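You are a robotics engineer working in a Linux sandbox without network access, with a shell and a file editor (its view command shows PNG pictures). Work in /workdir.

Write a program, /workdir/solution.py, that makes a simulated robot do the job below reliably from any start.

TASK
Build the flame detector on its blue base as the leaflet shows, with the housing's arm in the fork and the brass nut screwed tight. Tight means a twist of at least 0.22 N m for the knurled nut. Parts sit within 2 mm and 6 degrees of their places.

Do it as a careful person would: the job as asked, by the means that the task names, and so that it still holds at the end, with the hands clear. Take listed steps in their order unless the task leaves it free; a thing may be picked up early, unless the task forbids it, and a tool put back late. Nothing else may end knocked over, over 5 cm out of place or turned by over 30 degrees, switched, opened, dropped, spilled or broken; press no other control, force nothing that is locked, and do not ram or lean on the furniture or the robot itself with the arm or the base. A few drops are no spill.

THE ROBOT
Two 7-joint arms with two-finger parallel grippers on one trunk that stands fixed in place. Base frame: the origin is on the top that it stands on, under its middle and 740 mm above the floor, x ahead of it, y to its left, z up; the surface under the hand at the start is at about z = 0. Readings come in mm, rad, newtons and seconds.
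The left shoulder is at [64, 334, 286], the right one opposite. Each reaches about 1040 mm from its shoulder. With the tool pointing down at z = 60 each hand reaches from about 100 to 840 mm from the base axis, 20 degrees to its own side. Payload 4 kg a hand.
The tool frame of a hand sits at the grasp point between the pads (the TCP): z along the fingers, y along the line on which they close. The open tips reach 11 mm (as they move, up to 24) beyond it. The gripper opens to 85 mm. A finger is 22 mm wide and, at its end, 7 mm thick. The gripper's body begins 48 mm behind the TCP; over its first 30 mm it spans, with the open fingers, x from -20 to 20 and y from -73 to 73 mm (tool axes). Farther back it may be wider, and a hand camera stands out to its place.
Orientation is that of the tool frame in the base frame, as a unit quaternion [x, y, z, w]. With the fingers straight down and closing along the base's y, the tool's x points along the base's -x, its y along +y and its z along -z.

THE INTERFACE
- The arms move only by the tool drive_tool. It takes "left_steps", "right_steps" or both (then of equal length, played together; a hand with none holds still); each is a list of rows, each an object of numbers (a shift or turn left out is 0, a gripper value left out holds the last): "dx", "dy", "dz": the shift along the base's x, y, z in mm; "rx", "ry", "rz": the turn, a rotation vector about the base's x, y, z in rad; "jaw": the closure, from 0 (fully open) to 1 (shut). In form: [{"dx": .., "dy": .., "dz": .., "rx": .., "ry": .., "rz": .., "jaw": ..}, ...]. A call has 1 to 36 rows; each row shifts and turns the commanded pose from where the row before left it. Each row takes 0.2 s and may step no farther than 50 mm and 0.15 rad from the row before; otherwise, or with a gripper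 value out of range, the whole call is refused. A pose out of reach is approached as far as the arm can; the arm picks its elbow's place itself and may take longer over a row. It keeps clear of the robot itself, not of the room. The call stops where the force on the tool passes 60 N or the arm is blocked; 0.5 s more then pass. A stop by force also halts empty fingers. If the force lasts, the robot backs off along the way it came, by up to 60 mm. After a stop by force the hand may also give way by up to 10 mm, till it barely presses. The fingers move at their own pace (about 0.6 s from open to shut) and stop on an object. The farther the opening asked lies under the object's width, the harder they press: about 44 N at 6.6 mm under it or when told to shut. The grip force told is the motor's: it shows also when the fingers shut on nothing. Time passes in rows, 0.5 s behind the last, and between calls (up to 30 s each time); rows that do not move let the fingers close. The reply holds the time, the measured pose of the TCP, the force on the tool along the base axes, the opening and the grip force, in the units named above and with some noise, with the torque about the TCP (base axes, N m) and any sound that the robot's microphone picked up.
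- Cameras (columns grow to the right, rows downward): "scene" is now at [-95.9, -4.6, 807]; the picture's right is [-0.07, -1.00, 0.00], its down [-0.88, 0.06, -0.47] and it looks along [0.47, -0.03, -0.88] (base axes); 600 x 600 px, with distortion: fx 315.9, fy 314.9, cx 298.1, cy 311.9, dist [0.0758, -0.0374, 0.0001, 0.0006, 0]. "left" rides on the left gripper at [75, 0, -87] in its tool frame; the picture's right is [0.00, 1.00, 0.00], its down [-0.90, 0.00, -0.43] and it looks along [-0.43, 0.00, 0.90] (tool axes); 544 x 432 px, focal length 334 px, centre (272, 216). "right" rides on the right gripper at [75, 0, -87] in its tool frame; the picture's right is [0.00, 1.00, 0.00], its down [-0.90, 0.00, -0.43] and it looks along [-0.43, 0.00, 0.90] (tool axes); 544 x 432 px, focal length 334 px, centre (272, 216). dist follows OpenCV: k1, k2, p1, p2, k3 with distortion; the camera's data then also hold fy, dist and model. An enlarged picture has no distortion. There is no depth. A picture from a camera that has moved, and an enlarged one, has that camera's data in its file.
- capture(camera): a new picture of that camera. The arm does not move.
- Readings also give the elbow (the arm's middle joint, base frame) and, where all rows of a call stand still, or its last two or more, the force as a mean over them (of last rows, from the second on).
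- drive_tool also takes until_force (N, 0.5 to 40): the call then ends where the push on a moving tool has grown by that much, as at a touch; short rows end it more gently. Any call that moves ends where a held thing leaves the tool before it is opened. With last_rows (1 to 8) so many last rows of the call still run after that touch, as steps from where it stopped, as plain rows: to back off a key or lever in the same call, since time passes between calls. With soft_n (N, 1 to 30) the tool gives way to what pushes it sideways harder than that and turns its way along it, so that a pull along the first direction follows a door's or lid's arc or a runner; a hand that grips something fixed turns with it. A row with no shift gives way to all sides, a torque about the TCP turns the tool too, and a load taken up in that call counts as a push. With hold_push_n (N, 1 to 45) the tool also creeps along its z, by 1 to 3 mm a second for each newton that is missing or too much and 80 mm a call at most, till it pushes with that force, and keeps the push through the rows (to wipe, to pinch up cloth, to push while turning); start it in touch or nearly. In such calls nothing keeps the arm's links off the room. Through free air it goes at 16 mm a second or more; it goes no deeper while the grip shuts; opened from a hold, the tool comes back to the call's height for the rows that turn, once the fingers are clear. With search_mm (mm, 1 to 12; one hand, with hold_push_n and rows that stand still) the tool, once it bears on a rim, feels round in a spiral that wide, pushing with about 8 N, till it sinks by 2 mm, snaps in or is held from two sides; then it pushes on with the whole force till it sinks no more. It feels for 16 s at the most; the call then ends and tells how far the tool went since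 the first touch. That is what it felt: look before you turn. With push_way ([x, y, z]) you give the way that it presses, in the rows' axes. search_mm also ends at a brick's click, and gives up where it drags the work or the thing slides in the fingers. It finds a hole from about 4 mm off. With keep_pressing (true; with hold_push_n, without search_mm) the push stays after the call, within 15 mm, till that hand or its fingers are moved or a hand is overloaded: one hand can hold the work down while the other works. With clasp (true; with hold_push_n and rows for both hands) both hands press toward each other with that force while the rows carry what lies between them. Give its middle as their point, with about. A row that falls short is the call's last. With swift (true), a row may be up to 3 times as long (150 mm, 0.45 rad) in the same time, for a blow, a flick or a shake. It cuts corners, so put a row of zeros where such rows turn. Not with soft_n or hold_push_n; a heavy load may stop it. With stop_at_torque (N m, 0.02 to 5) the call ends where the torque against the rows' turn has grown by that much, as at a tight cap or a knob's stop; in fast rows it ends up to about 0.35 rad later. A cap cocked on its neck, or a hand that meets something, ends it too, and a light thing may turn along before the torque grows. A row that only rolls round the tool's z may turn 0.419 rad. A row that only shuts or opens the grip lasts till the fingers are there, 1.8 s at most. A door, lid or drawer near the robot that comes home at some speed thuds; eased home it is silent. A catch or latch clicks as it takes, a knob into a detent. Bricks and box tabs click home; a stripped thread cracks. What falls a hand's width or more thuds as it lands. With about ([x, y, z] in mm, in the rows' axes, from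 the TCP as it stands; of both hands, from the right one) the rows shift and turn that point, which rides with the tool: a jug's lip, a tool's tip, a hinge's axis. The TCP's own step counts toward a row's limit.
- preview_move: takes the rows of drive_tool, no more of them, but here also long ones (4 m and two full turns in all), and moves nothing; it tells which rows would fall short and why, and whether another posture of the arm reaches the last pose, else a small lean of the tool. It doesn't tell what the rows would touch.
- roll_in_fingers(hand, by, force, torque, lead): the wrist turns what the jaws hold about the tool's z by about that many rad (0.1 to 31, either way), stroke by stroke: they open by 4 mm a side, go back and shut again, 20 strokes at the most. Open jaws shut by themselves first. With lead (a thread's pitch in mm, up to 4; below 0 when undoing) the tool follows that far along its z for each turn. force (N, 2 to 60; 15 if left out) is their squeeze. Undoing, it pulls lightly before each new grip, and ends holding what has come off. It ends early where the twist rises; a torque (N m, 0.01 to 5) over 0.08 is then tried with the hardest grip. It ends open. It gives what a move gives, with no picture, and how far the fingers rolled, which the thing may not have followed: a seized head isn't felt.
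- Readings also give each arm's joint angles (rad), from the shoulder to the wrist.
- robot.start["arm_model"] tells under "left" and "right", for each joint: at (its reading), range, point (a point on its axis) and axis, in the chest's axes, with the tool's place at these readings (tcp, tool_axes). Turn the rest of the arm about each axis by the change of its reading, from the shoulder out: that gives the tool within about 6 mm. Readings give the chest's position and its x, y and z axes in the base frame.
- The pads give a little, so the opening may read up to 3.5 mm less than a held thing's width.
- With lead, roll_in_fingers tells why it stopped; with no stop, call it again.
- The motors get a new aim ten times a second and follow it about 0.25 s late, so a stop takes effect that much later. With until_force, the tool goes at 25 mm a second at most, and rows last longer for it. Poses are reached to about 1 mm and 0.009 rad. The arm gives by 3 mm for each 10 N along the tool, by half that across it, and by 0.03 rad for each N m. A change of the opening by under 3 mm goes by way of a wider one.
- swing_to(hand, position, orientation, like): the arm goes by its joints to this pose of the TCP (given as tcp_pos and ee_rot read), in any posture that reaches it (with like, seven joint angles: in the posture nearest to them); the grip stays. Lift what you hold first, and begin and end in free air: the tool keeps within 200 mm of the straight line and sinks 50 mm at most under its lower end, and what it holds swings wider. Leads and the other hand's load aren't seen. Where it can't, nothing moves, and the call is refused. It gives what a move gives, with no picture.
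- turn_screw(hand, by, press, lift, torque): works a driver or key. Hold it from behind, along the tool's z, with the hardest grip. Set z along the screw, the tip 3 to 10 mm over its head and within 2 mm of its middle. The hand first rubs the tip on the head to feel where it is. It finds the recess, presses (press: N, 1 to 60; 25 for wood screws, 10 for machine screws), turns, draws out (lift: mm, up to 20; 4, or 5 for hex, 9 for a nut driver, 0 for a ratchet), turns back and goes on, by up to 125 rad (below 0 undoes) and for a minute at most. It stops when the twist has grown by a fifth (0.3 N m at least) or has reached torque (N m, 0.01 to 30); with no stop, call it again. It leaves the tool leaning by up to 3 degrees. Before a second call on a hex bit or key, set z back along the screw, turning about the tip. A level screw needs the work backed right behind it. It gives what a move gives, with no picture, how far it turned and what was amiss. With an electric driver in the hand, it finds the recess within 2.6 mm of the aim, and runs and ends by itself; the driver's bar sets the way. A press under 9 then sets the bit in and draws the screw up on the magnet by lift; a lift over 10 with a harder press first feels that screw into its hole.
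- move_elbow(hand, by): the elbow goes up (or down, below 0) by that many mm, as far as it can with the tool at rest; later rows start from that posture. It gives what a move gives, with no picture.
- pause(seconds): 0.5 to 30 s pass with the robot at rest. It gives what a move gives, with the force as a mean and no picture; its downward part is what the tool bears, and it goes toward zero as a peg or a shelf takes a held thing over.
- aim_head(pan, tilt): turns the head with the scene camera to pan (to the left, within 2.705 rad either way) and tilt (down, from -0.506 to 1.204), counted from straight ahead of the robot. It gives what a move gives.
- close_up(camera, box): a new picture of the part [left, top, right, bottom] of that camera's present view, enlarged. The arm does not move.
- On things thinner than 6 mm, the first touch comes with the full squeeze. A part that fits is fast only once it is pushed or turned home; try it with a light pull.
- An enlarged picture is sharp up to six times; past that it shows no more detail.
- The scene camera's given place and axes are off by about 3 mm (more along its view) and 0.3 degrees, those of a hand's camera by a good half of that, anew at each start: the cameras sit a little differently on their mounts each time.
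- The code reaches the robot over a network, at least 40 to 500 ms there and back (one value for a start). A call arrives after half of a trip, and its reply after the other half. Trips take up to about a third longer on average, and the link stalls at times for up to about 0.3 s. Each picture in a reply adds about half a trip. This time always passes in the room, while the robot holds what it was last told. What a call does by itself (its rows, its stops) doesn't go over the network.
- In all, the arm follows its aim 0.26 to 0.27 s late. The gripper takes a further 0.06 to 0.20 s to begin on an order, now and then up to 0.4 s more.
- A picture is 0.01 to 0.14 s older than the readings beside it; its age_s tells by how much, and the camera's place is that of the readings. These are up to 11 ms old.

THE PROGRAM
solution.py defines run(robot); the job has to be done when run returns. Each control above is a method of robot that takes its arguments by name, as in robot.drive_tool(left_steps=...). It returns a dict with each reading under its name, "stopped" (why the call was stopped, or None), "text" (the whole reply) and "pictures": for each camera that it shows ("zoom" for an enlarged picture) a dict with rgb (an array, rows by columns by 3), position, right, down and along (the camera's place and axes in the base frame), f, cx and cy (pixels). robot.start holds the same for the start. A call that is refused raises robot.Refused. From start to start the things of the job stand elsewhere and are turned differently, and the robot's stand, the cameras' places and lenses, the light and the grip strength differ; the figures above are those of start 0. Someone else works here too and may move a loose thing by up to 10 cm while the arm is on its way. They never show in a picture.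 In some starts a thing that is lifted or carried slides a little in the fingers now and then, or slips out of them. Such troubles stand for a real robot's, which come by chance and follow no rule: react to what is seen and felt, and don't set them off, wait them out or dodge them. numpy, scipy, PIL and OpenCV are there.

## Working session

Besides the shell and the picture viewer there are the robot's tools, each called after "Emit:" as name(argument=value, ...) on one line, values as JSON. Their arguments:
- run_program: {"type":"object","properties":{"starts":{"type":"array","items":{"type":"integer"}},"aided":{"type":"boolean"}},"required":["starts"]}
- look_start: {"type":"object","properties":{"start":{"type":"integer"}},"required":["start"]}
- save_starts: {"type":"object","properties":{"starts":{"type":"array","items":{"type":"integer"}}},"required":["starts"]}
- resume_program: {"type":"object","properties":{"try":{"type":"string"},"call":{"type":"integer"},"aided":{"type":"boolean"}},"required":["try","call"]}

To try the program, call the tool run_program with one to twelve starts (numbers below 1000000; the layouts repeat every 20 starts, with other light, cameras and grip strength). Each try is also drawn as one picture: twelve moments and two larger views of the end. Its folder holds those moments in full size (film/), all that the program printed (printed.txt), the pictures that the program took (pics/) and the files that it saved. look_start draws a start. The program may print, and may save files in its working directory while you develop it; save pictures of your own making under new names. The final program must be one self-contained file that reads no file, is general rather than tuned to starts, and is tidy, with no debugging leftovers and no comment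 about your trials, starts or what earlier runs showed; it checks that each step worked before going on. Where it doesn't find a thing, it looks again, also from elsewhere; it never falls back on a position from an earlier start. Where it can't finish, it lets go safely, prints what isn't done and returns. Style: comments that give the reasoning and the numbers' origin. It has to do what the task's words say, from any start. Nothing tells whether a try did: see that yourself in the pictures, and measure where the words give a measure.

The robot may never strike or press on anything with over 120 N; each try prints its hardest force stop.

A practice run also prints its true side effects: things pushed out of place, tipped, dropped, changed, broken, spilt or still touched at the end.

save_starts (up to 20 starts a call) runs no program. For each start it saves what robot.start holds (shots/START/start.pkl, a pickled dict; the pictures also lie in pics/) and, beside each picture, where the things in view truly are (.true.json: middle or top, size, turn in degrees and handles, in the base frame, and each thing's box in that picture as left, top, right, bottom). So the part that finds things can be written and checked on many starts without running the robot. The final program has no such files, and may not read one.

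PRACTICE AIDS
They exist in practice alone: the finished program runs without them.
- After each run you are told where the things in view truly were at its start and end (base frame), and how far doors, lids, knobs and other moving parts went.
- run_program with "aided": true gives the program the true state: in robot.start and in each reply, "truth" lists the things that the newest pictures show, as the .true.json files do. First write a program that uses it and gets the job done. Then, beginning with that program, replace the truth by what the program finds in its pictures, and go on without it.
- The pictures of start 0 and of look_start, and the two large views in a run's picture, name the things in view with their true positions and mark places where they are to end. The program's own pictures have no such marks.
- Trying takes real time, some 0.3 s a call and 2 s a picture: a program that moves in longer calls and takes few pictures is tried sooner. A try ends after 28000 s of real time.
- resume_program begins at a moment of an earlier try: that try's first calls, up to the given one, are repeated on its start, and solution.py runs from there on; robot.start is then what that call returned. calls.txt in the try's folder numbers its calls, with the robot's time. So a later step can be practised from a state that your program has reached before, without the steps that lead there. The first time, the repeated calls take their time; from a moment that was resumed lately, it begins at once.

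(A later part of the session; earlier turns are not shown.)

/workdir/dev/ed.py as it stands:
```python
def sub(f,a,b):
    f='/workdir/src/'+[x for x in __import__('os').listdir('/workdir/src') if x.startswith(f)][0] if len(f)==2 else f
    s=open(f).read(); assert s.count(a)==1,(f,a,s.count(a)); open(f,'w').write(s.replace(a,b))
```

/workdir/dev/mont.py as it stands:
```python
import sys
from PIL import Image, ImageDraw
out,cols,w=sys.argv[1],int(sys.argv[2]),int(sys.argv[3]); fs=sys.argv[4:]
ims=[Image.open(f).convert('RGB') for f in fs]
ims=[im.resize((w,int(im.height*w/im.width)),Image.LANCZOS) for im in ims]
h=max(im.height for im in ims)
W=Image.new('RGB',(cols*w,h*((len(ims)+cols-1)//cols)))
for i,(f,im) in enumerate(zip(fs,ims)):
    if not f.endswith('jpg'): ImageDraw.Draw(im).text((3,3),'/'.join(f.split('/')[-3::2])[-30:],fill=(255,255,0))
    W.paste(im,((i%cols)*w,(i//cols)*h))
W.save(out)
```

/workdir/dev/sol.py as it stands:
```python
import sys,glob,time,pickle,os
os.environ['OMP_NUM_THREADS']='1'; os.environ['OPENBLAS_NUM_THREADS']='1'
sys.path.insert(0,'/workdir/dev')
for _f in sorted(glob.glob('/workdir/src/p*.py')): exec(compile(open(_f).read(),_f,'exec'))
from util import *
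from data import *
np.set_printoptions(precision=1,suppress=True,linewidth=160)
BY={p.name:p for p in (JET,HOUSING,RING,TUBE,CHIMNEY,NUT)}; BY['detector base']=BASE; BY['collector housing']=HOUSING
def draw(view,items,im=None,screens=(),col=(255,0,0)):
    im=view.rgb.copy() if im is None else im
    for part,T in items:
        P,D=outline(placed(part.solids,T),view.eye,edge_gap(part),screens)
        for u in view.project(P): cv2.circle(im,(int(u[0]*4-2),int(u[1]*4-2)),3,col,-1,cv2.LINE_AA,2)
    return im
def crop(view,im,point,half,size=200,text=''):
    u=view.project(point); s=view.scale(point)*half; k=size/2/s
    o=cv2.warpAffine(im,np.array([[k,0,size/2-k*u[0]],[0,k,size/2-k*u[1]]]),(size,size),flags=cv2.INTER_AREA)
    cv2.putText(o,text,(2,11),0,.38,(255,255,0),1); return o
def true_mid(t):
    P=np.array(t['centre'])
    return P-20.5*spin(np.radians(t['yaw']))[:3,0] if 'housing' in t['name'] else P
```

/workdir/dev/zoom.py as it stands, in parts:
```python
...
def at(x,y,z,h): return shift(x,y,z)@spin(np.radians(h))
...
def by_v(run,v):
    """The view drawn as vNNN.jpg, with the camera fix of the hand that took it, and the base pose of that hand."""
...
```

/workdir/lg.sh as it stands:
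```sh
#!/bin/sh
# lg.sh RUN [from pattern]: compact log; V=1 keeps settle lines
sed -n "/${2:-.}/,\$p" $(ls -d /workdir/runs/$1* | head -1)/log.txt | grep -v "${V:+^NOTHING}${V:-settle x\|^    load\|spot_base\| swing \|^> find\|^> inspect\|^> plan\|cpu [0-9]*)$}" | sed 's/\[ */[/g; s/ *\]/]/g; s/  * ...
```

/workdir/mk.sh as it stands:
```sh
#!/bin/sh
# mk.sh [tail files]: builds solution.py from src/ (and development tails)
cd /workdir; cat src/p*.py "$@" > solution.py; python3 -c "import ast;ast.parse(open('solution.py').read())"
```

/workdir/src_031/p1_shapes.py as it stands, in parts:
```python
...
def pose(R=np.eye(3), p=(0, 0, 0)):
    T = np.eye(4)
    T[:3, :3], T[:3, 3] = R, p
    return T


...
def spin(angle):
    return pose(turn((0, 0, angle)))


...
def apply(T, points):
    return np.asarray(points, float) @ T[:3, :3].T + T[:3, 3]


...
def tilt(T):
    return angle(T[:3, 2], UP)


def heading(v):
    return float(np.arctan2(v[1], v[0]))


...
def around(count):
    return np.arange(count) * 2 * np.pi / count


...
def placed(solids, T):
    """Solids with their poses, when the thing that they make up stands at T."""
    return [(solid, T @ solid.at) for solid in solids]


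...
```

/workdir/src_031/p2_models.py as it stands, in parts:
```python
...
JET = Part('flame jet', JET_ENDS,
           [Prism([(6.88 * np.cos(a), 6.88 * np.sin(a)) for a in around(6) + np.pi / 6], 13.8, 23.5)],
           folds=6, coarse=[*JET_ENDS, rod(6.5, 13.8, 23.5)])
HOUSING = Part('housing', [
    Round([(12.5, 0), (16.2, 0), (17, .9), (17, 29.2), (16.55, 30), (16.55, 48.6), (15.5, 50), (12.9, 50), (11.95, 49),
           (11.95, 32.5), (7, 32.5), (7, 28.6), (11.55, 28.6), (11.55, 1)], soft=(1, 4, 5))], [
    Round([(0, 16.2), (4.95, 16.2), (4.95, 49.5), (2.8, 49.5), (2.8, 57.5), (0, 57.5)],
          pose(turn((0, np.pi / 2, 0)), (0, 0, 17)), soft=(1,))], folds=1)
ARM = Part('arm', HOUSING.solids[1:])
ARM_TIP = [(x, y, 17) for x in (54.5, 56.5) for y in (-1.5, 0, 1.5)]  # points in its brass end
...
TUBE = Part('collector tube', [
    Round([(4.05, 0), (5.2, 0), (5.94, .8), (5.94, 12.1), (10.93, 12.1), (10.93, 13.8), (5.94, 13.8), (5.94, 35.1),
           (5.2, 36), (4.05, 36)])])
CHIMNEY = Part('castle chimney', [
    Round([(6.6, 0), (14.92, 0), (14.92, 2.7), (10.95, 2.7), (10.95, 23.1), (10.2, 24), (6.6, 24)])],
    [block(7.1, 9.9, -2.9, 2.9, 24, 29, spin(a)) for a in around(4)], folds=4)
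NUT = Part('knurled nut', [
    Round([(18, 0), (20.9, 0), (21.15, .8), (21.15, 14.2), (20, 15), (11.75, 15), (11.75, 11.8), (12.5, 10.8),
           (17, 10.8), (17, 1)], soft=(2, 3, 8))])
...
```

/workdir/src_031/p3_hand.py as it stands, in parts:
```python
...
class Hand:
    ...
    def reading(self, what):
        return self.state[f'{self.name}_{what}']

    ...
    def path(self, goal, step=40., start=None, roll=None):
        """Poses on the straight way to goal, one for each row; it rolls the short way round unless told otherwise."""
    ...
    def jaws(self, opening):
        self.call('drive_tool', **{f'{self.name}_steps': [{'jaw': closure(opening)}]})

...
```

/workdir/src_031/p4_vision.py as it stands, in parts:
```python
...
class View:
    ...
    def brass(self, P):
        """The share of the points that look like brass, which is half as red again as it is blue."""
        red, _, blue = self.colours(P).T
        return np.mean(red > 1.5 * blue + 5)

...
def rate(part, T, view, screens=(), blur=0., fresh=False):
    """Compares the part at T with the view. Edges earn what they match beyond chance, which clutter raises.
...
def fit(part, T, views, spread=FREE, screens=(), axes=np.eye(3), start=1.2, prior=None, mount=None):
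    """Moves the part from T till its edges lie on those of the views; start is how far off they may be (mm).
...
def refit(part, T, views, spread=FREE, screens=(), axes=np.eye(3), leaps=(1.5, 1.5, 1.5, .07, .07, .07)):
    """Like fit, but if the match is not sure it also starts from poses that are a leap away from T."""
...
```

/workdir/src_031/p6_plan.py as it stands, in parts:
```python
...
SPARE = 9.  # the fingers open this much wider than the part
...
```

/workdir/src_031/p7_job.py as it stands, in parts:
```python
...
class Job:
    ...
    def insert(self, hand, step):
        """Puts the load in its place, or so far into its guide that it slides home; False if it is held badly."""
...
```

```bash
cd /workdir && W=200 V=1 ./lg.sh 031_start121 'build collector tube' | head -44; echo; W=170 ./lg.sh 031_start138 'build castle' | head -24
```

```text
> build collector tube
> find collector tube
> calibrate left
> rise right
 #120 t186 r swing n0 -> [300.3 -479.7 359.9] t0.0 h0 err [0.3 -79.7 59.9] F [-1.1 -0.5 0.2] op 71.0 gf 0 
 #123 settle x0 [200 58.4 164.5] t0.1 h-0 err [1.2 1.5 -0.6] el 686
 v36 spot_base base sh 0.82 [200.5 57.7 -0.6] t0.1 h80 moved [1.7 0.7 -0.8]
 #127 settle x0 [198 56.2 165.] t0.5 h-135 err [-0.8 -0.7 -0.1] el 621
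 v37 spot_base base sh 0.64 [199.5 56.8 0.1] t0.1 h80 moved [0.6 -0.2 -0.]
 #130 settle x0 [199 56.3 165.3] t0.3 h-67 err [0.2 -0.6 0.2] el 669
 v38 spot_base base sh 0.76 [200.3 57.2 -0.3] t0.0 h80 moved [1.4 0.2 -0.4]
 v39 calibrate base sh 0.76 sc 552 [199.7 57.5 -0.] t0.0 h80 moved [-0.4 0.3 -0.]
 fix [0.5 0.4 -0.1] [-0.6 -0.3 -0.2] [199.7 57.5 -0.] t0.0 h80
 #133 settle x0 [92.8 -181.4 91.8] t14.3 h-90 err [-0.8 0.1 -0.9] el 585
 recognise v40 collector tube sh 0.67 sc 74 [111.7 -198.1 14.2] t77.9 h-145 tilt 102
> plan collector tube collector tube
 grip None cpu 1.6
 grip ('left', '[12.2 1.8 -10.8] t57.0 h-172', 'world', '[119.7 -198.1 28.5] t20.9 h0') cpu 1.7
 (plan cpu 3)
> pick left collector tube 
 #137 settle x0 [143.5 -197.6 90.] t20.7 h-0 err [0.6 0.5 0.8] el 531
 v41 check tube sh 0.80 sc 100 [111.8 -197.9 13.7] t77.8 h-145 moved [0.1 0.2 -0.5]
 #139 settle x0 [126 -197.6 45.1] t20.7 h-0 err [-0.3 0.3 -0.2] el 509
 #140 t215 l n5 uf5 -> [123.3 -197.1 34.3] t20.7 h-0 err [3.5 0.8 6.3] F [0.6 1 1.3] op 20.9 gf 0 stopped in row 5 (left hand): the force on the tool changed by as much as was asked; the c
!! TROUBLE in pick the fingers touched something on their way to the collector tube
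> recover
> survey
> rise left
 #147 t226 l swing n0 -> [300 479.9 359.8] t0.2 h0 err [0 79.9 59.8] F [0.8 0.2 0.1] op 20.9 gf 0 
 base 0.60 565 [198.6 56.8 -0.] t0.0 h80
 castle chimney 0.65 124 [319.4 360.7 0.3] t0.8 h-119
 knurled nut 0.69 117 [316.8 250.7 -0.8] t0.3 h-149
 insulator ring 0.54 63 [258.9 -152.4 7.8] t0.2 h157
 collector tube 0.51 48 [111.4 -202.7 13.7] t76.7 h134
 (survey cpu 20)
 (recover cpu 20)
> build collector tube
> find collector tube
 #165 settle x0 [95.4 -182.1 92.] t14.2 h-90 err [1.6 -0.4 0.1] el 605
 recognise v42 collector tube sh 0.68 sc 76 [111.9 -198.1 14.4] t77.9 h-142 tilt 102
> plan collector tube collector tube
 grip None cpu 1.9
 grip ('left', '[12.1 2 -10.8] t57.0 h-171', 'world', '[119.9 -198.1 28.7] t20.9 h0') cpu 1.8
 (plan cpu 4)

> build castle chimney
> rise right
 recognise v59 castle chimney sh 0.00 sc -99 [312.4 260.6 0.] t0.0 h1 tilt 0
 recognise v60 castle chimney sh 0.00 sc -99 [307.2 296.1 0.] t0.0 h69 tilt 0
!! TROUBLE in find the castle chimney is not where it was seen
> recover
> survey
> rise left
 base 0.55 433 [238 31.2 -0.] t0.0 h-154
 castle chimney 0.71 155 [361.2 312 -0.2] t0.5 h-90
 knurled nut 0.72 134 [318 385 -0.2] t0.7 h-137
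> build castle chimney
 v61 inspect chimney sh 0.35 sc -9 [240.2 31.4 94.4] t4.8 h-135 moved [0.9 -0.1 4.2]
 recognise v62 castle chimney sh 0.79 sc 168 [358.6 312.8 0.2] t0.2 h90 tilt 0
 grip ('left', '[0 0 30.] t0.0 h-94', 'world', '[358.5 312.8 30.1] t0.0 h-4') cpu 0.3
> pick left castle chimney 
 v63 check chimney sh 0.80 sc 167 [358.5 312.9 0.1] t0.2 h90 moved [-0 0.1 0.1]
 #254 t448 l n8 uf5 -> [358.4 313.8 29.9] t0.1 h-4 err [-0.2 0.8 -0.1] F [1.3 0.2 0.5] op 31.5 gf 0 
 v64 check chimney sh 0.77 sc 169 [358.7 313 0.2] t0.2 h90 moved [0.1 -0 0.2]
 #257 t451 l n1 -> [358.4 312.8 29.9] t0.2 h-4 err [-0.2 -0.2 -0.1] F [0.9 -0.1 0.5] op 22.1 gf 23 
 v65 held sh 0.73 [358.7 313.1 29.] t0.6 h90 moved [-0.4 -0.2 -0.3]
> insert left castle chimney
 v66 held sh 0.70 [238.5 31.3 142.8] t0.4 h116 moved [-0.4 0.3 0.5]
 v67 aim_at base sh 0.78 [236.1 31.3 0.3] t0.0 h-154 moved [-1.9 0.2 0.3]
```

```bash
cd /workdir && for d in runs/030* runs/031*; do echo $d $(grep "aim_at base" $d/log.txt | tail -1 | grep -o "h-\?[0-9]* " ) ch: $(grep -B1 "inspect chimney" $d/log.txt | grep "inspect chimney sh 0.[5-9]" | grep -o " h-\?[0-9]* " | tr -d '\n') jet: $(grep "inspect jet sh 0.[5-9]" $d/log.txt | grep -o " h-\?[0-9]* " | tr -d '\n'); done; cat dev/scr_tail.py dev/sab_tail.py; cat /tmp/cfg.py
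```

```text
runs/030_start122 h h90 ch: h90 jet: h94
runs/030_start126 h h-104 ch: h-104 jet: h-92
runs/031_start121 h h80 ch: h80 jet: h81
runs/031_start128 h h-93 ch: h-93 jet: h-39
runs/031_start130 h h-17 ch: h-17 jet: h-17
runs/031_start131 h h162 ch: h163 jet: h167
runs/031_start134 h h-14 ch: h-15 jet: h-14
runs/031_start138 h h-154 ch: h-154 jet: h-154


# ======== development: the robot first lays parts down ('l') or turns them over ('f'), then does the job
_leans = leans
def _scramble(robot, todo):
    global leans
    j = Job(robot); j.survey(); assert not j.hands[0].flipped and not j.hands[1].flipped
    for part, mode in todo:
        F = pose(np.diag([1., -1., -1.]), (0, 0, part.height))
        flipped = Part('x', [Round([(0, 0), (1, 0), (1, 1), (0, 1)])]); flipped.skin = apply(F, part.skin); flipped.height = part.height; flipped.middle = part.middle; HOLDS[flipped] = HOLDS_BELOW[part]; HOLDS_BELOW[flipped] = HOLDS[part]
        def leans(load):
            found = _leans(Match(flipped, load.pose @ F))
            return found if mode == 'f' else sorted([(c - 20, T, s) for c, T, s in _leans(load) if not s], key=lambda f: f[0])
        for _ in range(5):
            try:
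                thing = j.find(part); L('SAB', part.name, 'tilt %.0f' % np.degrees(tilt(thing.pose)))
                if tilt(thing.pose) > (2.8 if mode == 'f' else 1): break
                hand, grip = choose_grip(j.costs(thing.middle), thing, j.cloud(thing), lambda h, g: min((f[0] for f in leans(Match(part, inv(g)))), default=np.inf), j.tried)
                j.pick(hand, thing, grip); j.set_down(hand)
            except Exception as e:
                L('SAB trouble', repr(e)); j.recover()
        j.tried = []
    leans = _leans
    L('SAB scrambled'); j.strayed = False; j.missed = None
    j.run()
def _run(robot):
    import os
    _scramble(robot, SCR.get(int(os.getcwd().split('start')[-1]), []))


# ======== fault injection for development
_rng = [None]; _done = {}
_aim = Job.aim_at
def _sab_aim(self, hand, step):
    _aim(self, hand, step)
    if _rng[0] is None: _rng[0] = np.random.default_rng(int(abs(self.robot.start['left_tcp_pos'][0] * 10)))
    k, rng = len(self.built), _rng[0]
    if not hand.load: return
    n = _done[k] = _done.get(k, 0) + 1
    mode = SAB.get(k, '')[n - 1:n]
    a = rng.uniform(0, 7); way = np.array([np.cos(a), np.sin(a), 0])
    if mode == 'd':  # drop from the hover
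        d = rng.uniform(0, 4); hand.settle(shift(*(d * way - UP * rng.uniform(0, 25))) @ hand.pose, 1)
        L('SAB drop', d); hand.jaws(hand.opening + 12); raise Trouble('sabotage drop')
    if mode == 'o':  # aim off
        L('SAB offset', 2.8 * way); self.base.pose = shift(*2.8 * way) @ self.base.pose
Job.aim_at = _sab_aim
SCR = {80: [(NUT, 'f'), (HOUSING, 'l')], 82: [(CHIMNEY, 'f'), (NUT, 'l')], 83: [(HOUSING, 'f'), (TUBE, 'f'), (RING, 'l')], 89: [(NUT, 'f'), (CHIMNEY, 'l'), (JET, 'l')]}
TRIES = 28
```

```bash
cd /workdir && sed -i 's/; assert not j.hands\[0\].flipped and not j.hands\[1\].flipped//' dev/scr_tail.py && cat > /tmp/cfg.py <<'E'
SCR = {140: [(NUT, 'f'), (HOUSING, 'l')], 142: [(CHIMNEY, 'f'), (NUT, 'l')]}
HIDE = {143: [JET], 145: [TUBE]}
TRIES = 22
import os
_hide = HIDE.get(int(os.getcwd().split('start')[-1]), [])
_sp = spot_parts
def spot_parts(plan, fixtures, parts):
    return tuple([m for m in ms if m.part not in _hide] for ms in _sp(plan, fixtures, parts))
E
./mk.sh dev/trace_tail.py dev/scr_tail.py /tmp/cfg.py
```

```text
(no output)
```

Emit:
run_program(starts=[140,142,143,145])

```text
start 140: the program ran to its end; ended at 1118 s after 595 calls; force stops 1, the hardest at 60 N; side effects: none; picture: runs/032_start140/film.png
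truly, at the start (base frame, mm): detector base middle [244.0, 19.0, 33.0], turned -64.0 degrees; flame jet middle [430.0, -246.0, 18.0], turned 5.0 degrees; collector housing middle [278.0, 205.0, 33.0], turned -90.0 degrees; insulator ring middle [271.0, -351.0, 4.0], turned -82.0 degrees; collector tube middle [372.0, -9.0, 18.0], turned -6.0 degrees; insulator ring middle [421.0, -157.0, 4.0], turned -43.0 degrees; castle chimney middle [495.0, 269.0, 15.0], turned -117.0 degrees; knurled nut middle [350.0, 165.0, 16.0], turned -90.0 degrees; green wipes box middle [580.0, 385.0, 40.0], turned -82.0 degrees; flame detector leaflet middle [558.0, -65.0, 133.0], turned -90.0 degrees; detector small parts board middle [295.0, -178.0, 11.0], turned -82.0 degrees; detector metal parts board middle [310.0, 200.0, 4.0], turned -90.0 degrees
truly, at the end (base frame, mm): detector base middle [244.0, 19.0, 33.0], turned -64.0 degrees; collector housing middle [254.0, 1.0, 65.0], turned -63.0 degrees; collector tube middle [244.0, 19.0, 86.0], turned 23.0 degrees; castle chimney middle [244.0, 19.0, 104.0], turned -154.0 degrees; knurled nut middle [244.0, 19.0, 89.0], turned -58.0 degrees; centrifuge stop key middle [451.0, 804.0, 166.0], slid to -0.0 (shut 0.0, open 2.0); green wipes box middle [580.0, 385.0, 40.0], turned -82.0 degrees; centrifuge start key middle [451.0, 844.0, 166.0], slid to -0.0 (shut 0.0, open 2.0); purple glove carton middle [580.0, -385.0, 35.0], turned -96.0 degrees
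truly, parts that move: centrifuge stop key slides from 0 (shut) to 2 (open) mm: -0 at the start, -0 to -0 on the way, -0 at the end; centrifuge start key slides from 0 (shut) to 2 (open) mm: -0 at the start, -0 to -0 on the way, -0 at the end
The detector is built and its nut is tight.

start 142: the program ran to its end; ended at 250 s after 111 calls; force stops 0; side effects: none; picture: runs/032_start142/film.png
truly, at the start (base frame, mm): detector base middle [268.0, 24.0, 33.0], turned 90.0 degrees; flame jet middle [184.0, -99.0, 26.0], turned 177.0 degrees; collector housing middle [228.0, 254.0, 33.0], turned -90.0 degrees; insulator ring middle [387.0, 79.0, 4.0], turned 174.0 degrees; collector tube middle [203.0, -289.0, 18.0], turned 42.0 degrees; insulator ring middle [349.0, -88.0, 10.0], turned -178.0 degrees; castle chimney middle [290.0, 164.0, 19.0], turned -116.0 degrees; knurled nut middle [143.0, 98.0, 8.0], turned -54.0 degrees; flame detector leaflet middle [522.0, 101.0, 133.0], turned -90.0 degrees; green wipes box middle [530.0, 435.0, 40.0], turned -82.0 degrees; detector metal parts board middle [260.0, 250.0, 4.0], turned -90.0 degrees; detector small parts board middle [260.0, -150.0, 11.0], turned -90.0 degrees; purple glove carton middle [530.0, -335.0, 35.0], turned -96.0 degrees
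truly, at the end (base frame, mm): detector base middle [268.0, 24.0, 33.0], turned 90.0 degrees; flame jet middle [184.0, -99.0, 26.0], turned 177.0 degrees; collector housing middle [228.0, 255.0, 33.0], turned -90.0 degrees; insulator ring middle [387.0, 79.0, 4.0], turned 174.0 degrees; collector tube middle [203.0, -289.0, 18.0], turned 42.0 degrees; castle chimney middle [416.0, -194.0, 15.0], turned -119.0 degrees; knurled nut middle [141.0, 192.0, 8.0], turned -68.0 degrees; detector metal parts board middle [260.0, 250.0, 4.0], turned -90.0 degrees; green wipes box middle [530.0, 435.0, 40.0], turned -82.0 degrees; flame detector leaflet middle [522.0, 101.0, 133.0], turned -90.0 degrees; detector small parts board middle [260.0, -150.0, 11.0], turned -90.0 degrees; centrifuge stop key middle [402.0, 854.0, 166.0], slid to -0.0 (shut 0.0, open 2.0)
truly, parts that move: centrifuge stop key slides from 0 (shut) to 2 (open) mm: -0 at the start, -0 to -0 on the way, -0 at the end
in move
<run_path>.Trouble: the right arm was stopped in row 1 (right hand): the held thing left the tool; the commanded pose is now the measured one

start 143: the program ran to its end; ended at 697 s after 389 calls; force stops 0; side effects: none; picture: runs/032_start143/film.png
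truly, at the start (base frame, mm): detector base middle [337.0, -68.0, 33.0], turned -100.0 degrees; flame jet middle [409.0, -286.0, 18.0], turned 30.0 degrees; collector housing middle [411.0, 266.0, 25.0], turned 7.0 degrees; insulator ring middle [233.0, -190.0, 12.0], turned -70.0 degrees; collector tube middle [359.0, -243.0, 26.0], turned -13.0 degrees; insulator ring middle [333.0, -339.0, 4.0], turned -153.0 degrees; castle chimney middle [433.0, 138.0, 15.0], turned -72.0 degrees; knurled nut middle [393.0, 69.0, 12.0], turned 150.0 degrees; detector metal parts board middle [310.0, 150.0, 4.0], turned -90.0 degrees; flame detector leaflet middle [577.0, -32.0, 133.0], turned -92.0 degrees; green wipes box middle [580.0, 335.0, 40.0], turned -82.0 degrees; detector small parts board middle [310.0, -250.0, 11.0], turned -90.0 degrees; purple glove carton middle [580.0, -435.0, 35.0], turned -96.0 degrees
truly, at the end (base frame, mm): detector base middle [337.0, -68.0, 33.0], turned -100.0 degrees; collector housing middle [334.0, -88.0, 65.0], turned -100.0 degrees; collector tube middle [338.0, -67.0, 86.0], turned -24.0 degrees; castle chimney middle [337.0, -67.0, 104.0], turned -103.0 degrees; knurled nut middle [337.0, -68.0, 89.0], turned 127.0 degrees; centrifuge stop key middle [451.0, 754.0, 166.0], slid to -0.0 (shut 0.0, open 2.0); centrifuge start key middle [451.0, 794.0, 166.0], slid to -0.0 (shut 0.0, open 2.0); detector small parts board middle [310.0, -250.0, 11.0], turned -90.0 degrees; purple glove carton middle [580.0, -435.0, 35.0], turned -96.0 degrees; green wipes box middle [580.0, 335.0, 40.0], turned -82.0 degrees
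truly, parts that move: centrifuge stop key slides from 0 (shut) to 2 (open) mm: -0 at the start, -0 to -0 on the way, -0 at the end; centrifuge start key slides from 0 (shut) to 2 (open) mm: -0 at the start, -0 to -0 on the way, -0 at the end
The detector is built and its nut is tight.

start 145: the program ran to its end; ended at 697 s after 374 calls; force stops 0; side effects: none; picture: runs/032_start145/film.png
truly, at the start (base frame, mm): detector base middle [364.0, 2.0, 33.0], turned -104.0 degrees; collector housing middle [278.0, 204.0, 33.0], turned -90.0 degrees; insulator ring middle [335.0, -211.0, 12.0], turned 98.0 degrees; collector tube middle [410.0, -202.0, 18.0], turned -99.0 degrees; insulator ring middle [238.0, 82.0, 4.0], turned -138.0 degrees; castle chimney middle [449.0, 255.0, 15.0], turned -179.0 degrees; knurled nut middle [162.0, 46.0, 8.0], turned 144.0 degrees; flame detector leaflet middle [574.0, -12.0, 133.0], turned -87.0 degrees; green wipes box middle [580.0, 385.0, 40.0], turned -82.0 degrees; detector small parts board middle [297.0, -218.0, 11.0], turned -83.0 degrees; detector metal parts board middle [310.0, 200.0, 4.0], turned -90.0 degrees; purple glove carton middle [580.0, -385.0, 35.0], turned -96.0 degrees
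truly, at the end (base frame, mm): detector base middle [364.0, 2.0, 33.0], turned -104.0 degrees; collector housing middle [359.0, -19.0, 65.0], turned -103.0 degrees; collector tube middle [364.0, 1.0, 86.0], turned -103.0 degrees; castle chimney middle [363.0, 2.0, 104.0], turned 164.0 degrees; knurled nut middle [364.0, 1.0, 89.0], turned 109.0 degrees; centrifuge stop key middle [452.0, 804.0, 166.0], slid to -0.0 (shut 0.0, open 2.0); green wipes box middle [580.0, 385.0, 40.0], turned -82.0 degrees; purple glove carton middle [580.0, -385.0, 35.0], turned -96.0 degrees; centrifuge start key middle [452.0, 844.0, 166.0], slid to -0.0 (shut 0.0, open 2.0); detector small parts board middle [297.0, -218.0, 11.0], turned -83.0 degrees
truly, parts that move: centrifuge stop key slides from 0 (shut) to 2 (open) mm: -0 at the start, -0 to -0 on the way, -0 at the end; centrifuge start key slides from 0 (shut) to 2 (open) mm: -0 at the start, -0 to -0 on the way, -0 at the end
The detector is built and its nut is tight.
```

```bash
cd /workdir && ./mk.sh; ./ev.sh 032; tail -22 runs/032_start142/log.txt | cut -c1-220
```

```text
== /workdir/runs/032_start140
survey SAB knurled nut tilt 0 l32/32 set_down el295 el449^ stop@#48 el379 el379 el374 el374 SAB knurled nut tilt 90 l90/15 set_down el379 el376 el379 el376 SAB knurled nut tilt 180 SAB housing tilt 0 l32/32 set_down stop@#95 SAB housing tilt 90 SAB scrambled survey | jet: r0/0 | housing: l32/57 | ring: r0/0 | tube: r0/0 | ring: l0/0 el371 el366 el371 el368 el363 el364 el363 el363 el378 | chimney: l0/0 stop@#344 !!travel left  10 (left hand): held thing left tool; survey | chimney: find_strayed v85:insp0.39/4.5 l0/0 stop@#384 !!lift left  4 (left hand): force on tool passed its limit at 60 N (readings are from after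 stop); survey | chimney: l0/0 stop@#432 v97:held0.68/3.1 | nut: none l57/57 el377 el512^ set_down stop@#478 | nut: r32/57 el338 el397^ stop@#501 !!lift right  4 (right hand): held thing left tool; survey | nut: none r45/44 set_down stop@#546 | nut: r32/59 v125:aim_0.44/1.2 screw r14.4 r4.36 r0.19 calls 595 cpu 274.065587436
== /workdir/runs/032_start142
survey SAB castle chimney tilt 22 l32/33 set_down stop@#47 SAB castle chimney tilt 101 r57/26 set_down stop@#86 SAB castle chimney tilt 180 SAB knurled nut tilt 0 r32/32 set_down stop@#110 !!travel right  7 (right hand): held thing left tool; SAB trouble Trouble('the right arm was stopped in row 7 (right hand): the held thing left the tool; the commanded pose is now the  stop@#111 !!recover right  1 (right hand): held thing left tool; File "solution.py", line 2079, in _scramble File "solution.py", line 1783, in set_down File "solution.py", line 1471, in travel File "solution.py", line 481, in journey File "solution.py", line 2057, in run File "solution.py", line 2088, in _run File "solution.py", line 2081, in _scramble File "solution.py", line 1886, in recover File "solution.py", line 1775, in let_go File "solution.py", line 486, in move calls 111 cpu 119.952999712
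== /workdir/runs/032_start143
survey SAB scrambled survey | jet: !!find flame jet is not where it was seen; survey | jet: find_strayed v5:insp0.22/1.4 r0/0 | housing: l0/0 v22:chec0.57/0.1 !!check_load housing cannot be made out in fingers; set_down survey | housing: l0/0 v36:held0.55/2.2 | ring: r0/0 | tube: r0/0 | ring: l0/0 v68:insp0.68/4.9 press | chimney: l0/0 | nut: l0/14 stop@#367 screw r16.5 r2.58 r0.03 calls 389 cpu 200.769806677
== /workdir/runs/032_start145
survey SAB scrambled survey | jet: l0/0 | housing: r0/0 | ring: r0/0 v33:chec0.05/0.4 !!check insulator ring is no longer where it was seen; survey | ring: l0/0 | tube: !!find collector tube is not where it was seen; survey | tube: find_strayed v43:insp0.36/3.8 r0/0 | ring: r0/0 v62:insp0.82/5.4 press v65:aim_0.48/0.8 stop@#286 | chimney: l0/0 | nut: l0/0 v85:aim_0.54/0.8 screw r17.1 r2.07 r0.03 calls 374 cpu 191.066205661
> recover
  #111 t250 r drive n4  -> [139.8 243.2  67.9] t58.0 h89 err [  0.1  24.  -14.5] rot 0.2 F [ 0.2 -1.1 -0.3] op 32.9 gf 0 q3 -0.24 q7 0.23 stopped in row 1 (right hand): the held thing left the tool; the commanded pose is
!! TROUBLE in recover the right arm was stopped in row 1 (right hand): the held thing left the tool; the commanded pose is now the measured one
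Traceback (most recent call last):
  File "solution.py", line 2079, in _scramble
  File "solution.py", line 1783, in set_down
  File "solution.py", line 1471, in travel
  File "solution.py", line 481, in journey
<run_path>.Trouble: the right arm was stopped in row 7 (right hand): the held thing left the tool; the commanded pose is now the measured one

During handling of the above exception, another exception occurred:

Traceback (most recent call last):
  File "solution.py", line 2057, in run
  File "solution.py", line 2088, in _run
  File "solution.py", line 2081, in _scramble
  File "solution.py", line 1886, in recover
  File "solution.py", line 1775, in let_go
  File "solution.py", line 486, in move
<run_path>.Trouble: the right arm was stopped in row 1 (right hand): the held thing left the tool; the commanded pose is now the measured one

calls 111 cpu 119.952999712
```

```bash
cd /workdir && W=210 ./lg.sh 032_start140 '#344' | head -48; W=200 ./lg.sh 032_start143 'build housing' | head -20
```

```text
 #344 t594 l n10 -> [362.8 139.8 138.9] t0.6 h-8 err [33.5 37.4 -8.3] F [0.2 0.9 0.3] op 12.8 gf 0 stopped in row 10 (left hand): the held thing left the tool; the commanded pose is now the
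!! TROUBLE in travel the left arm was stopped in row 10 (left hand): the held thing left the tool; the commanded pose is now the measured one
> recover
> survey
> rise left
 base 0.57 485 [244.2 17.8 -0.] t0.0 h-64
 knurled nut 0.69 165 [146.8 -219.2 15.7] t1.4 h138
 castle chimney 0.68 143 [456.3 224.8 -2.8] t0.6 h-131
> build castle chimney
 v85 inspect chimney sh 0.39 sc 5 [247.7 18.7 94.7] t2.0 h-48 moved [1.3 0.1 4.5]
 recognise v86 castle chimney sh 0.77 sc 160 [453.3 224.6 0.1] t0.1 h49 tilt 0
 grip ('left', '[0 0 30.] t0.0 h-51', 'world', '[453.3 224.5 30.1] t0.0 h-3') cpu 0.3
> pick left castle chimney 
 v87 check chimney sh 0.77 sc 160 [453.4 224.6 0.1] t0.1 h49 moved [0.1 0 0.]
 #380 t664 l n8 uf5 -> [454.9 225.4 30.3] t0.3 h-3 err [1.6 0.9 0.2] F [0.1 0.6 -0.1] op 31.1 gf 0 
 v88 check chimney sh 0.72 sc 152 [453.4 224.6 0.4] t0.1 h49 moved [0.1 0 0.4]
 #383 t667 l n1 -> [453.8 224.7 30.2] t0.6 h-3 err [0.5 0.2 0.1] F [-0.4 -0.9 0.2] op 21.5 gf 32 
 #384 t669 l n4 -> [453.9 223.8 53.6] t0.8 h-3 err [0.6 -0.7 -6.5] F [0.4 0.1 -0.1] op 8.3 gf 0 stopped in row 4 (left hand): the force on the tool passed its limit at 60 N (the readings
!! TROUBLE in lift the left arm was stopped in row 4 (left hand): the force on the tool passed its limit at 60 N (the readings are from after the stop); the commanded pose is now the measured one
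> recover
> survey
> rise left
 base 0.57 491 [244.2 17.8 -0.] t0.0 h-64
 knurled nut 0.70 172 [146.9 -219.3 15.5] t1.0 h138
 castle chimney 0.67 136 [455.4 222.6 -2.8] t0.4 h-137
> build castle chimney
 recognise v89 castle chimney sh 0.77 sc 161 [452.2 222.3 0.2] t0.0 h42 tilt 0
 grip ('left', '[0 0 30.] t0.0 h-15', 'world', '[452.1 222.3 30.1] t0.0 h28') cpu 0.4
> pick left castle chimney 
 v90 check chimney sh 0.74 sc 144 [452.2 222.4 0.1] t0.0 h42 moved [0 0.1 0.1]
 #414 t717 l n8 uf5 -> [449.2 221.9 30.6] t0.2 h28 err [-2.9 -0.4 0.5] F [-0.2 0.7 0.3] op 31.0 gf 0 
 v91 check chimney sh 0.73 sc 146 [452.1 222.5 0.4] t0.3 h43 moved [-0 0.1 0.3]
 #418 t722 l n1 -> [452.6 221.8 29.8] t0.1 h28 err [0.5 -0.5 -0.3] F [0.3 -0.3 0.1] op 21.3 gf 33 
 v92 held sh 0.70 [452.2 220.4 30.4] t0.4 h42 moved [0.4 -1.8 0.2]
> insert left castle chimney
 v93 held sh 0.72 [241.9 16.4 141.9] t0.3 h26 moved [-0.2 0 0.1]
 v94 aim_at base sh 0.75 [244.1 18.1 0.2] t0.0 h-64 moved [-0.1 0.3 0.2]
 v95 aim_at housing sh 0.78 [244.9 18.8 40.3] t0.0 h-64 moved [0.8 0.7 0.1]
 v96 aim_at tube sh 0.79 [244.6 18.8 68.4] t0.0 h-63 moved [-0.4 -0 -0.]
 #429 t732 l n4 uf6 -> [246 20.2 136.8] t0.4 h12 err [1.5 -0 0.2] F [-1 -1 0.1] op 21.3 gf 32 
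 #432 t738 l n12 uf8 -> [243.9 20.1 123.5] t0.4 h11 err [-0.6 -0.1 4.9] F [-0.5 -0.2 -0.4] op 21.3 gf 32 stopped in row 12 (left hand): the force on the tool changed by as much as was asked; the 
 #433 t755 l n1 {'search_mm': 3} -> [243 17.9 122.9] t0.7 h11 err [-0.9 -2.2 -0.6] F [1.2 0.4 6.7] op 21.3 gf 32 
 left joints allow a turn about the tool's z of: [5.585, -2.618] the left tool went since the first touch: [-0.9, -2.0, -0.6] stops so far: 1, the hardest at 60 N
 v97 held sh 0.68 [244.8 18.2 140.7] t0.6 h26 moved [0.5 0.2 -3.1]
 v98 held sh 0.69 [245.4 18.9 140.5] t0.1 h27 moved [-0.3 -0.1 -0.6]
 v99 aim_at base sh 0.74 [244.1 18 0.] t0.0 h-64 moved [-0.5 -0.8 -0.1]
 v100 aim_at housing sh 0.81 [244.1 18 40.1] t0.0 h-64 moved [0 -0 0.1]
 v101 aim_at tube sh 0.80 [243 17.8 68.3] t0.0 h-63 moved [-1.1 -0.2 -0.]
> build housing
> calibrate left
> rise right
 v19 calibrate base sh 0.70 sc 616 [337.8 -66.8 0.] t0.1 h-100 moved [0.7 0.9 0.]
 fix [-1.2 0.2 4.1] [-0.5 -0.4 -0.] [337.8 -66.8 0.] t0.1 h-100
 recognise v20 housing sh 0.59 sc 142 [391.6 264.5 -0.2] t0.2 h3 tilt 0
 v21 arm sh 0.64 [391.6 264.5 -0.] t0.1 h7
 grip ('left', '[0 0 54.8] t0.0 h-65', 'world', '[391.5 264.5 54.7] t0.1 h-58') cpu 0.1
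> pick left housing 
 v22 check housing sh 0.57 sc 126 [391.6 264.4 0.1] t0.1 h13 moved [0 -0.1 0.1]
 v23 arm sh 0.55 [391.7 264.5 0.1] t0.2 h6
 #139 t246 l n7 uf5 -> [392.3 264.9 54.8] t0.3 h-59 err [0.8 0.5 -0.1] F [0.2 -0.3 0.6] op 42.3 gf 0 
 v24 check housing sh 0.67 sc 187 [391.8 264.2 0.1] t0.1 h7 moved [0 -0.3 0.]
 v25 arm sh 0.67 [391.8 264.1 -0.] t0.1 h7
 #143 t250 l n1 -> [391.1 263.7 55.] t0.4 h-59 err [-0.4 -0.7 0.1] F [0.4 -0.5 -0.2] op 32.5 gf 38 
 v26 held sh 0.61 [393 264.7 29.9] t0.7 h5 moved [1.3 0.9 -0.1]
 v27 arm sh 0.00 [393 264.7 29.9] t0.7 h5
!! TROUBLE in check_load the housing cannot be made out in the fingers
> recover
> set_down left
```

```bash
cd /workdir && python3 dev/mont.py /tmp/m.png 3 430 runs/032_start143/v025.jpg runs/032_start143/v026.jpg runs/032_start143/v037.jpg; grep -n "v3[5-9] " runs/032_start143/log.txt | cut -c1-150; cat dev/zoom.py
```

```text
165:   v35 arm sh 0.65 [360.  322.   29.4] t0.5 h6
169:   v36 held sh 0.55 [336.5 -67.  108.1] t0.8 h-100 moved [ 0.8  2.2 -0.1]
170:   v37 arm sh 0.55 [336.5 -66.9 108.1] t0.8 h-100
173:   v38 aim_at base sh 0.71 [337.5 -66.7  -0.3] t0.0 h-100 moved [ 1.2  1.7 -0.3]
181:   v39 inspect housing sh 0.63 sc 166 [336.6 -66.6  40.4] t0.4 h-99 moved [-0.9  0.1  0.7]
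from sol import *
import json,re
from PIL import Image
def zoom(run,n,fix=(0,0,0,0,0,0)):
    calls=[int(l.split()[0]) for l in open('/workdir/runs/%s/calls.txt'%run) if 'close_up' in l]
    n=int(sorted(glob.glob('/workdir/runs/%s/pics/*zoom.png'%run),key=lambda f:int(f.split('/')[-1].split('_')[0]))[calls.index(n)].split('/')[-1].split('_')[0])
    d='/workdir/runs/%s/pics/%03d_zoom'%(run,n); p=json.load(open(d+'.json')); p['rgb']=np.array(Image.open(d+'.png').convert('RGB'))
    return view_of(p,nudge(np.r_[fix[:3],np.radians(fix[3:])/10]))
def at(x,y,z,h): return shift(x,y,z)@spin(np.radians(h))
_th={}
def by_v(run,v):
    """The view drawn as vNNN.jpg, with the camera fix of the hand that took it, and the base pose of that hand."""
    d='/workdir/runs/'+run; small=lambda f: np.array(Image.open(f).convert('L').resize((40,32)),float)
    if run not in _th: _th[run]={f:small(f) for f in glob.glob(d+'/pics/*zoom.png')}
    t=small(d+'/v%03d.jpg'%v); f=min(_th[run],key=lambda f:np.abs(_th[run][f]-t).mean())
    p=json.load(open(f[:-3]+'json')); p['rgb']=np.array(Image.open(f).convert('RGB'))
    fixes={}; num=lambda s:[float(x) for x in re.findall(r'-?\d+\.?\d*',s)]; hand=None
    for l in open(d+'/log.txt'):
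        if l.startswith(('> calibrate','> pick','> insert','> set_down')): hand=l.split()[2][0]
        if m:=re.match(r'  #\d+ t\d+ (\w) drive',l): hand=m.group(1)
        if l.startswith('    fix'): fixes[hand]=num(l)
        if re.search(r'\bv%d '%v,l): break
    x=fixes[hand]
    return view_of(p,nudge(np.r_[x[:3],np.radians(x[3:6])/10])),at(*x[6:9],x[10])
```

View /tmp/m.png

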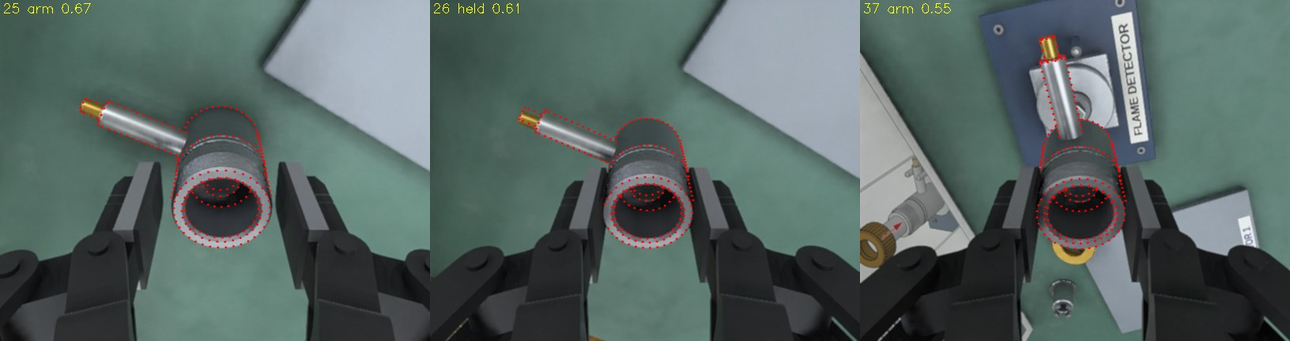

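```bash
cd /workdir/dev && cat > /tmp/t.py <<'E'
import sys; sys.path.insert(0,'/workdir/dev')
from zoom import *
view,base=by_v('032_start143',26)
T=at(393,264.7,29.9,5)
m=refit(HOUSING,T,[view],(1.5,.6,1,.015,.08,.08)); print(m.share,m.pose[:3,3],np.degrees(heading(m.pose[:3,0])),np.degrees(tilt(m.pose)))
for P in (T,m.pose):
  screens=placed(HOUSING.coarse,P)
  turned=[S for a in around(180) if view.brass(apply(S:=P@spin(a),ARM_TIP))>.3]
  for S in turned:
    r=rate(ARM,S,view,screens,.7); f=fit(ARM,S,[view],(1,1,1,.02,.02,.1),screens,S[:3,:3],.8)
    print('%.0f brass %.2f rate %.2f %.0f fit %.2f %.0f h%.1f'%(np.degrees(heading(S[:3,0])),view.brass(apply(S,ARM_TIP)),r.share,r.score,f.share,f.score,np.degrees(heading(f.pose[:3,0]))))
Image.fromarray(view.rgb).save('/tmp/m.png')
E
python3 /tmp/t.py; cd ..; grep -h " arm sh" runs/02[5-6]*/log.txt runs/03*/log.txt | awk '{print $4}' | sort | uniq -c | tr '\n' ' '
```

```text
0.5958476757043836 [393.  264.8  29.9] 4.339168321615028 0.6509958434190283
5 brass 1.00 rate 0.56 12 fit 0.37 11 h3.8
7 brass 1.00 rate 0.42 1 fit 0.38 11 h4.0
9 brass 0.67 rate 0.30 -17 fit 0.31 7 h8.9
11 brass 0.33 rate 0.36 -6 fit 0.25 -2 h12.5
3 brass 0.33 rate 0.50 6 fit 0.36 11 h3.7
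4 brass 0.67 rate 0.57 13 fit 0.37 10 h3.9
6 brass 1.00 rate 0.55 12 fit 0.35 10 h3.9
8 brass 0.67 rate 0.34 -10 fit 0.42 13 h7.0
10 brass 0.33 rate 0.35 -10 fit 0.23 -2 h9.6
2 brass 0.33 rate 0.40 -1 fit 0.36 11 h3.7
      3 0.00       1 0.51       3 0.55       2 0.56       3 0.57       4 0.58       1 0.59       3 0.60       3 0.61       8 0.62       9 0.63       8 0.64      15 0.65      11 0.66       8 0.67       6 0.68       6 0.69       8 0.70       8 0.71       5 0.72       7 0.73       2 0.74       9 0.75       5 0.76       2 0.77       2 0.78       5 0.79       3 0.81       1 0.82 
```

```bash
cd /workdir && python3 - <<'E'
import sys; sys.path.insert(0,'/workdir/dev')
from ed import sub
sub('p7',"""        if hand.reading('gripper_force') > 5:
            hand.jaws(hand.opening + SPARE + 1)
""","""        if hand.load or hand.reading('gripper_force') > 5:
            hand.jaws(hand.opening + SPARE + 1)
""")
E
./mk.sh dev/trace_tail.py
```

```text
(no output)
```

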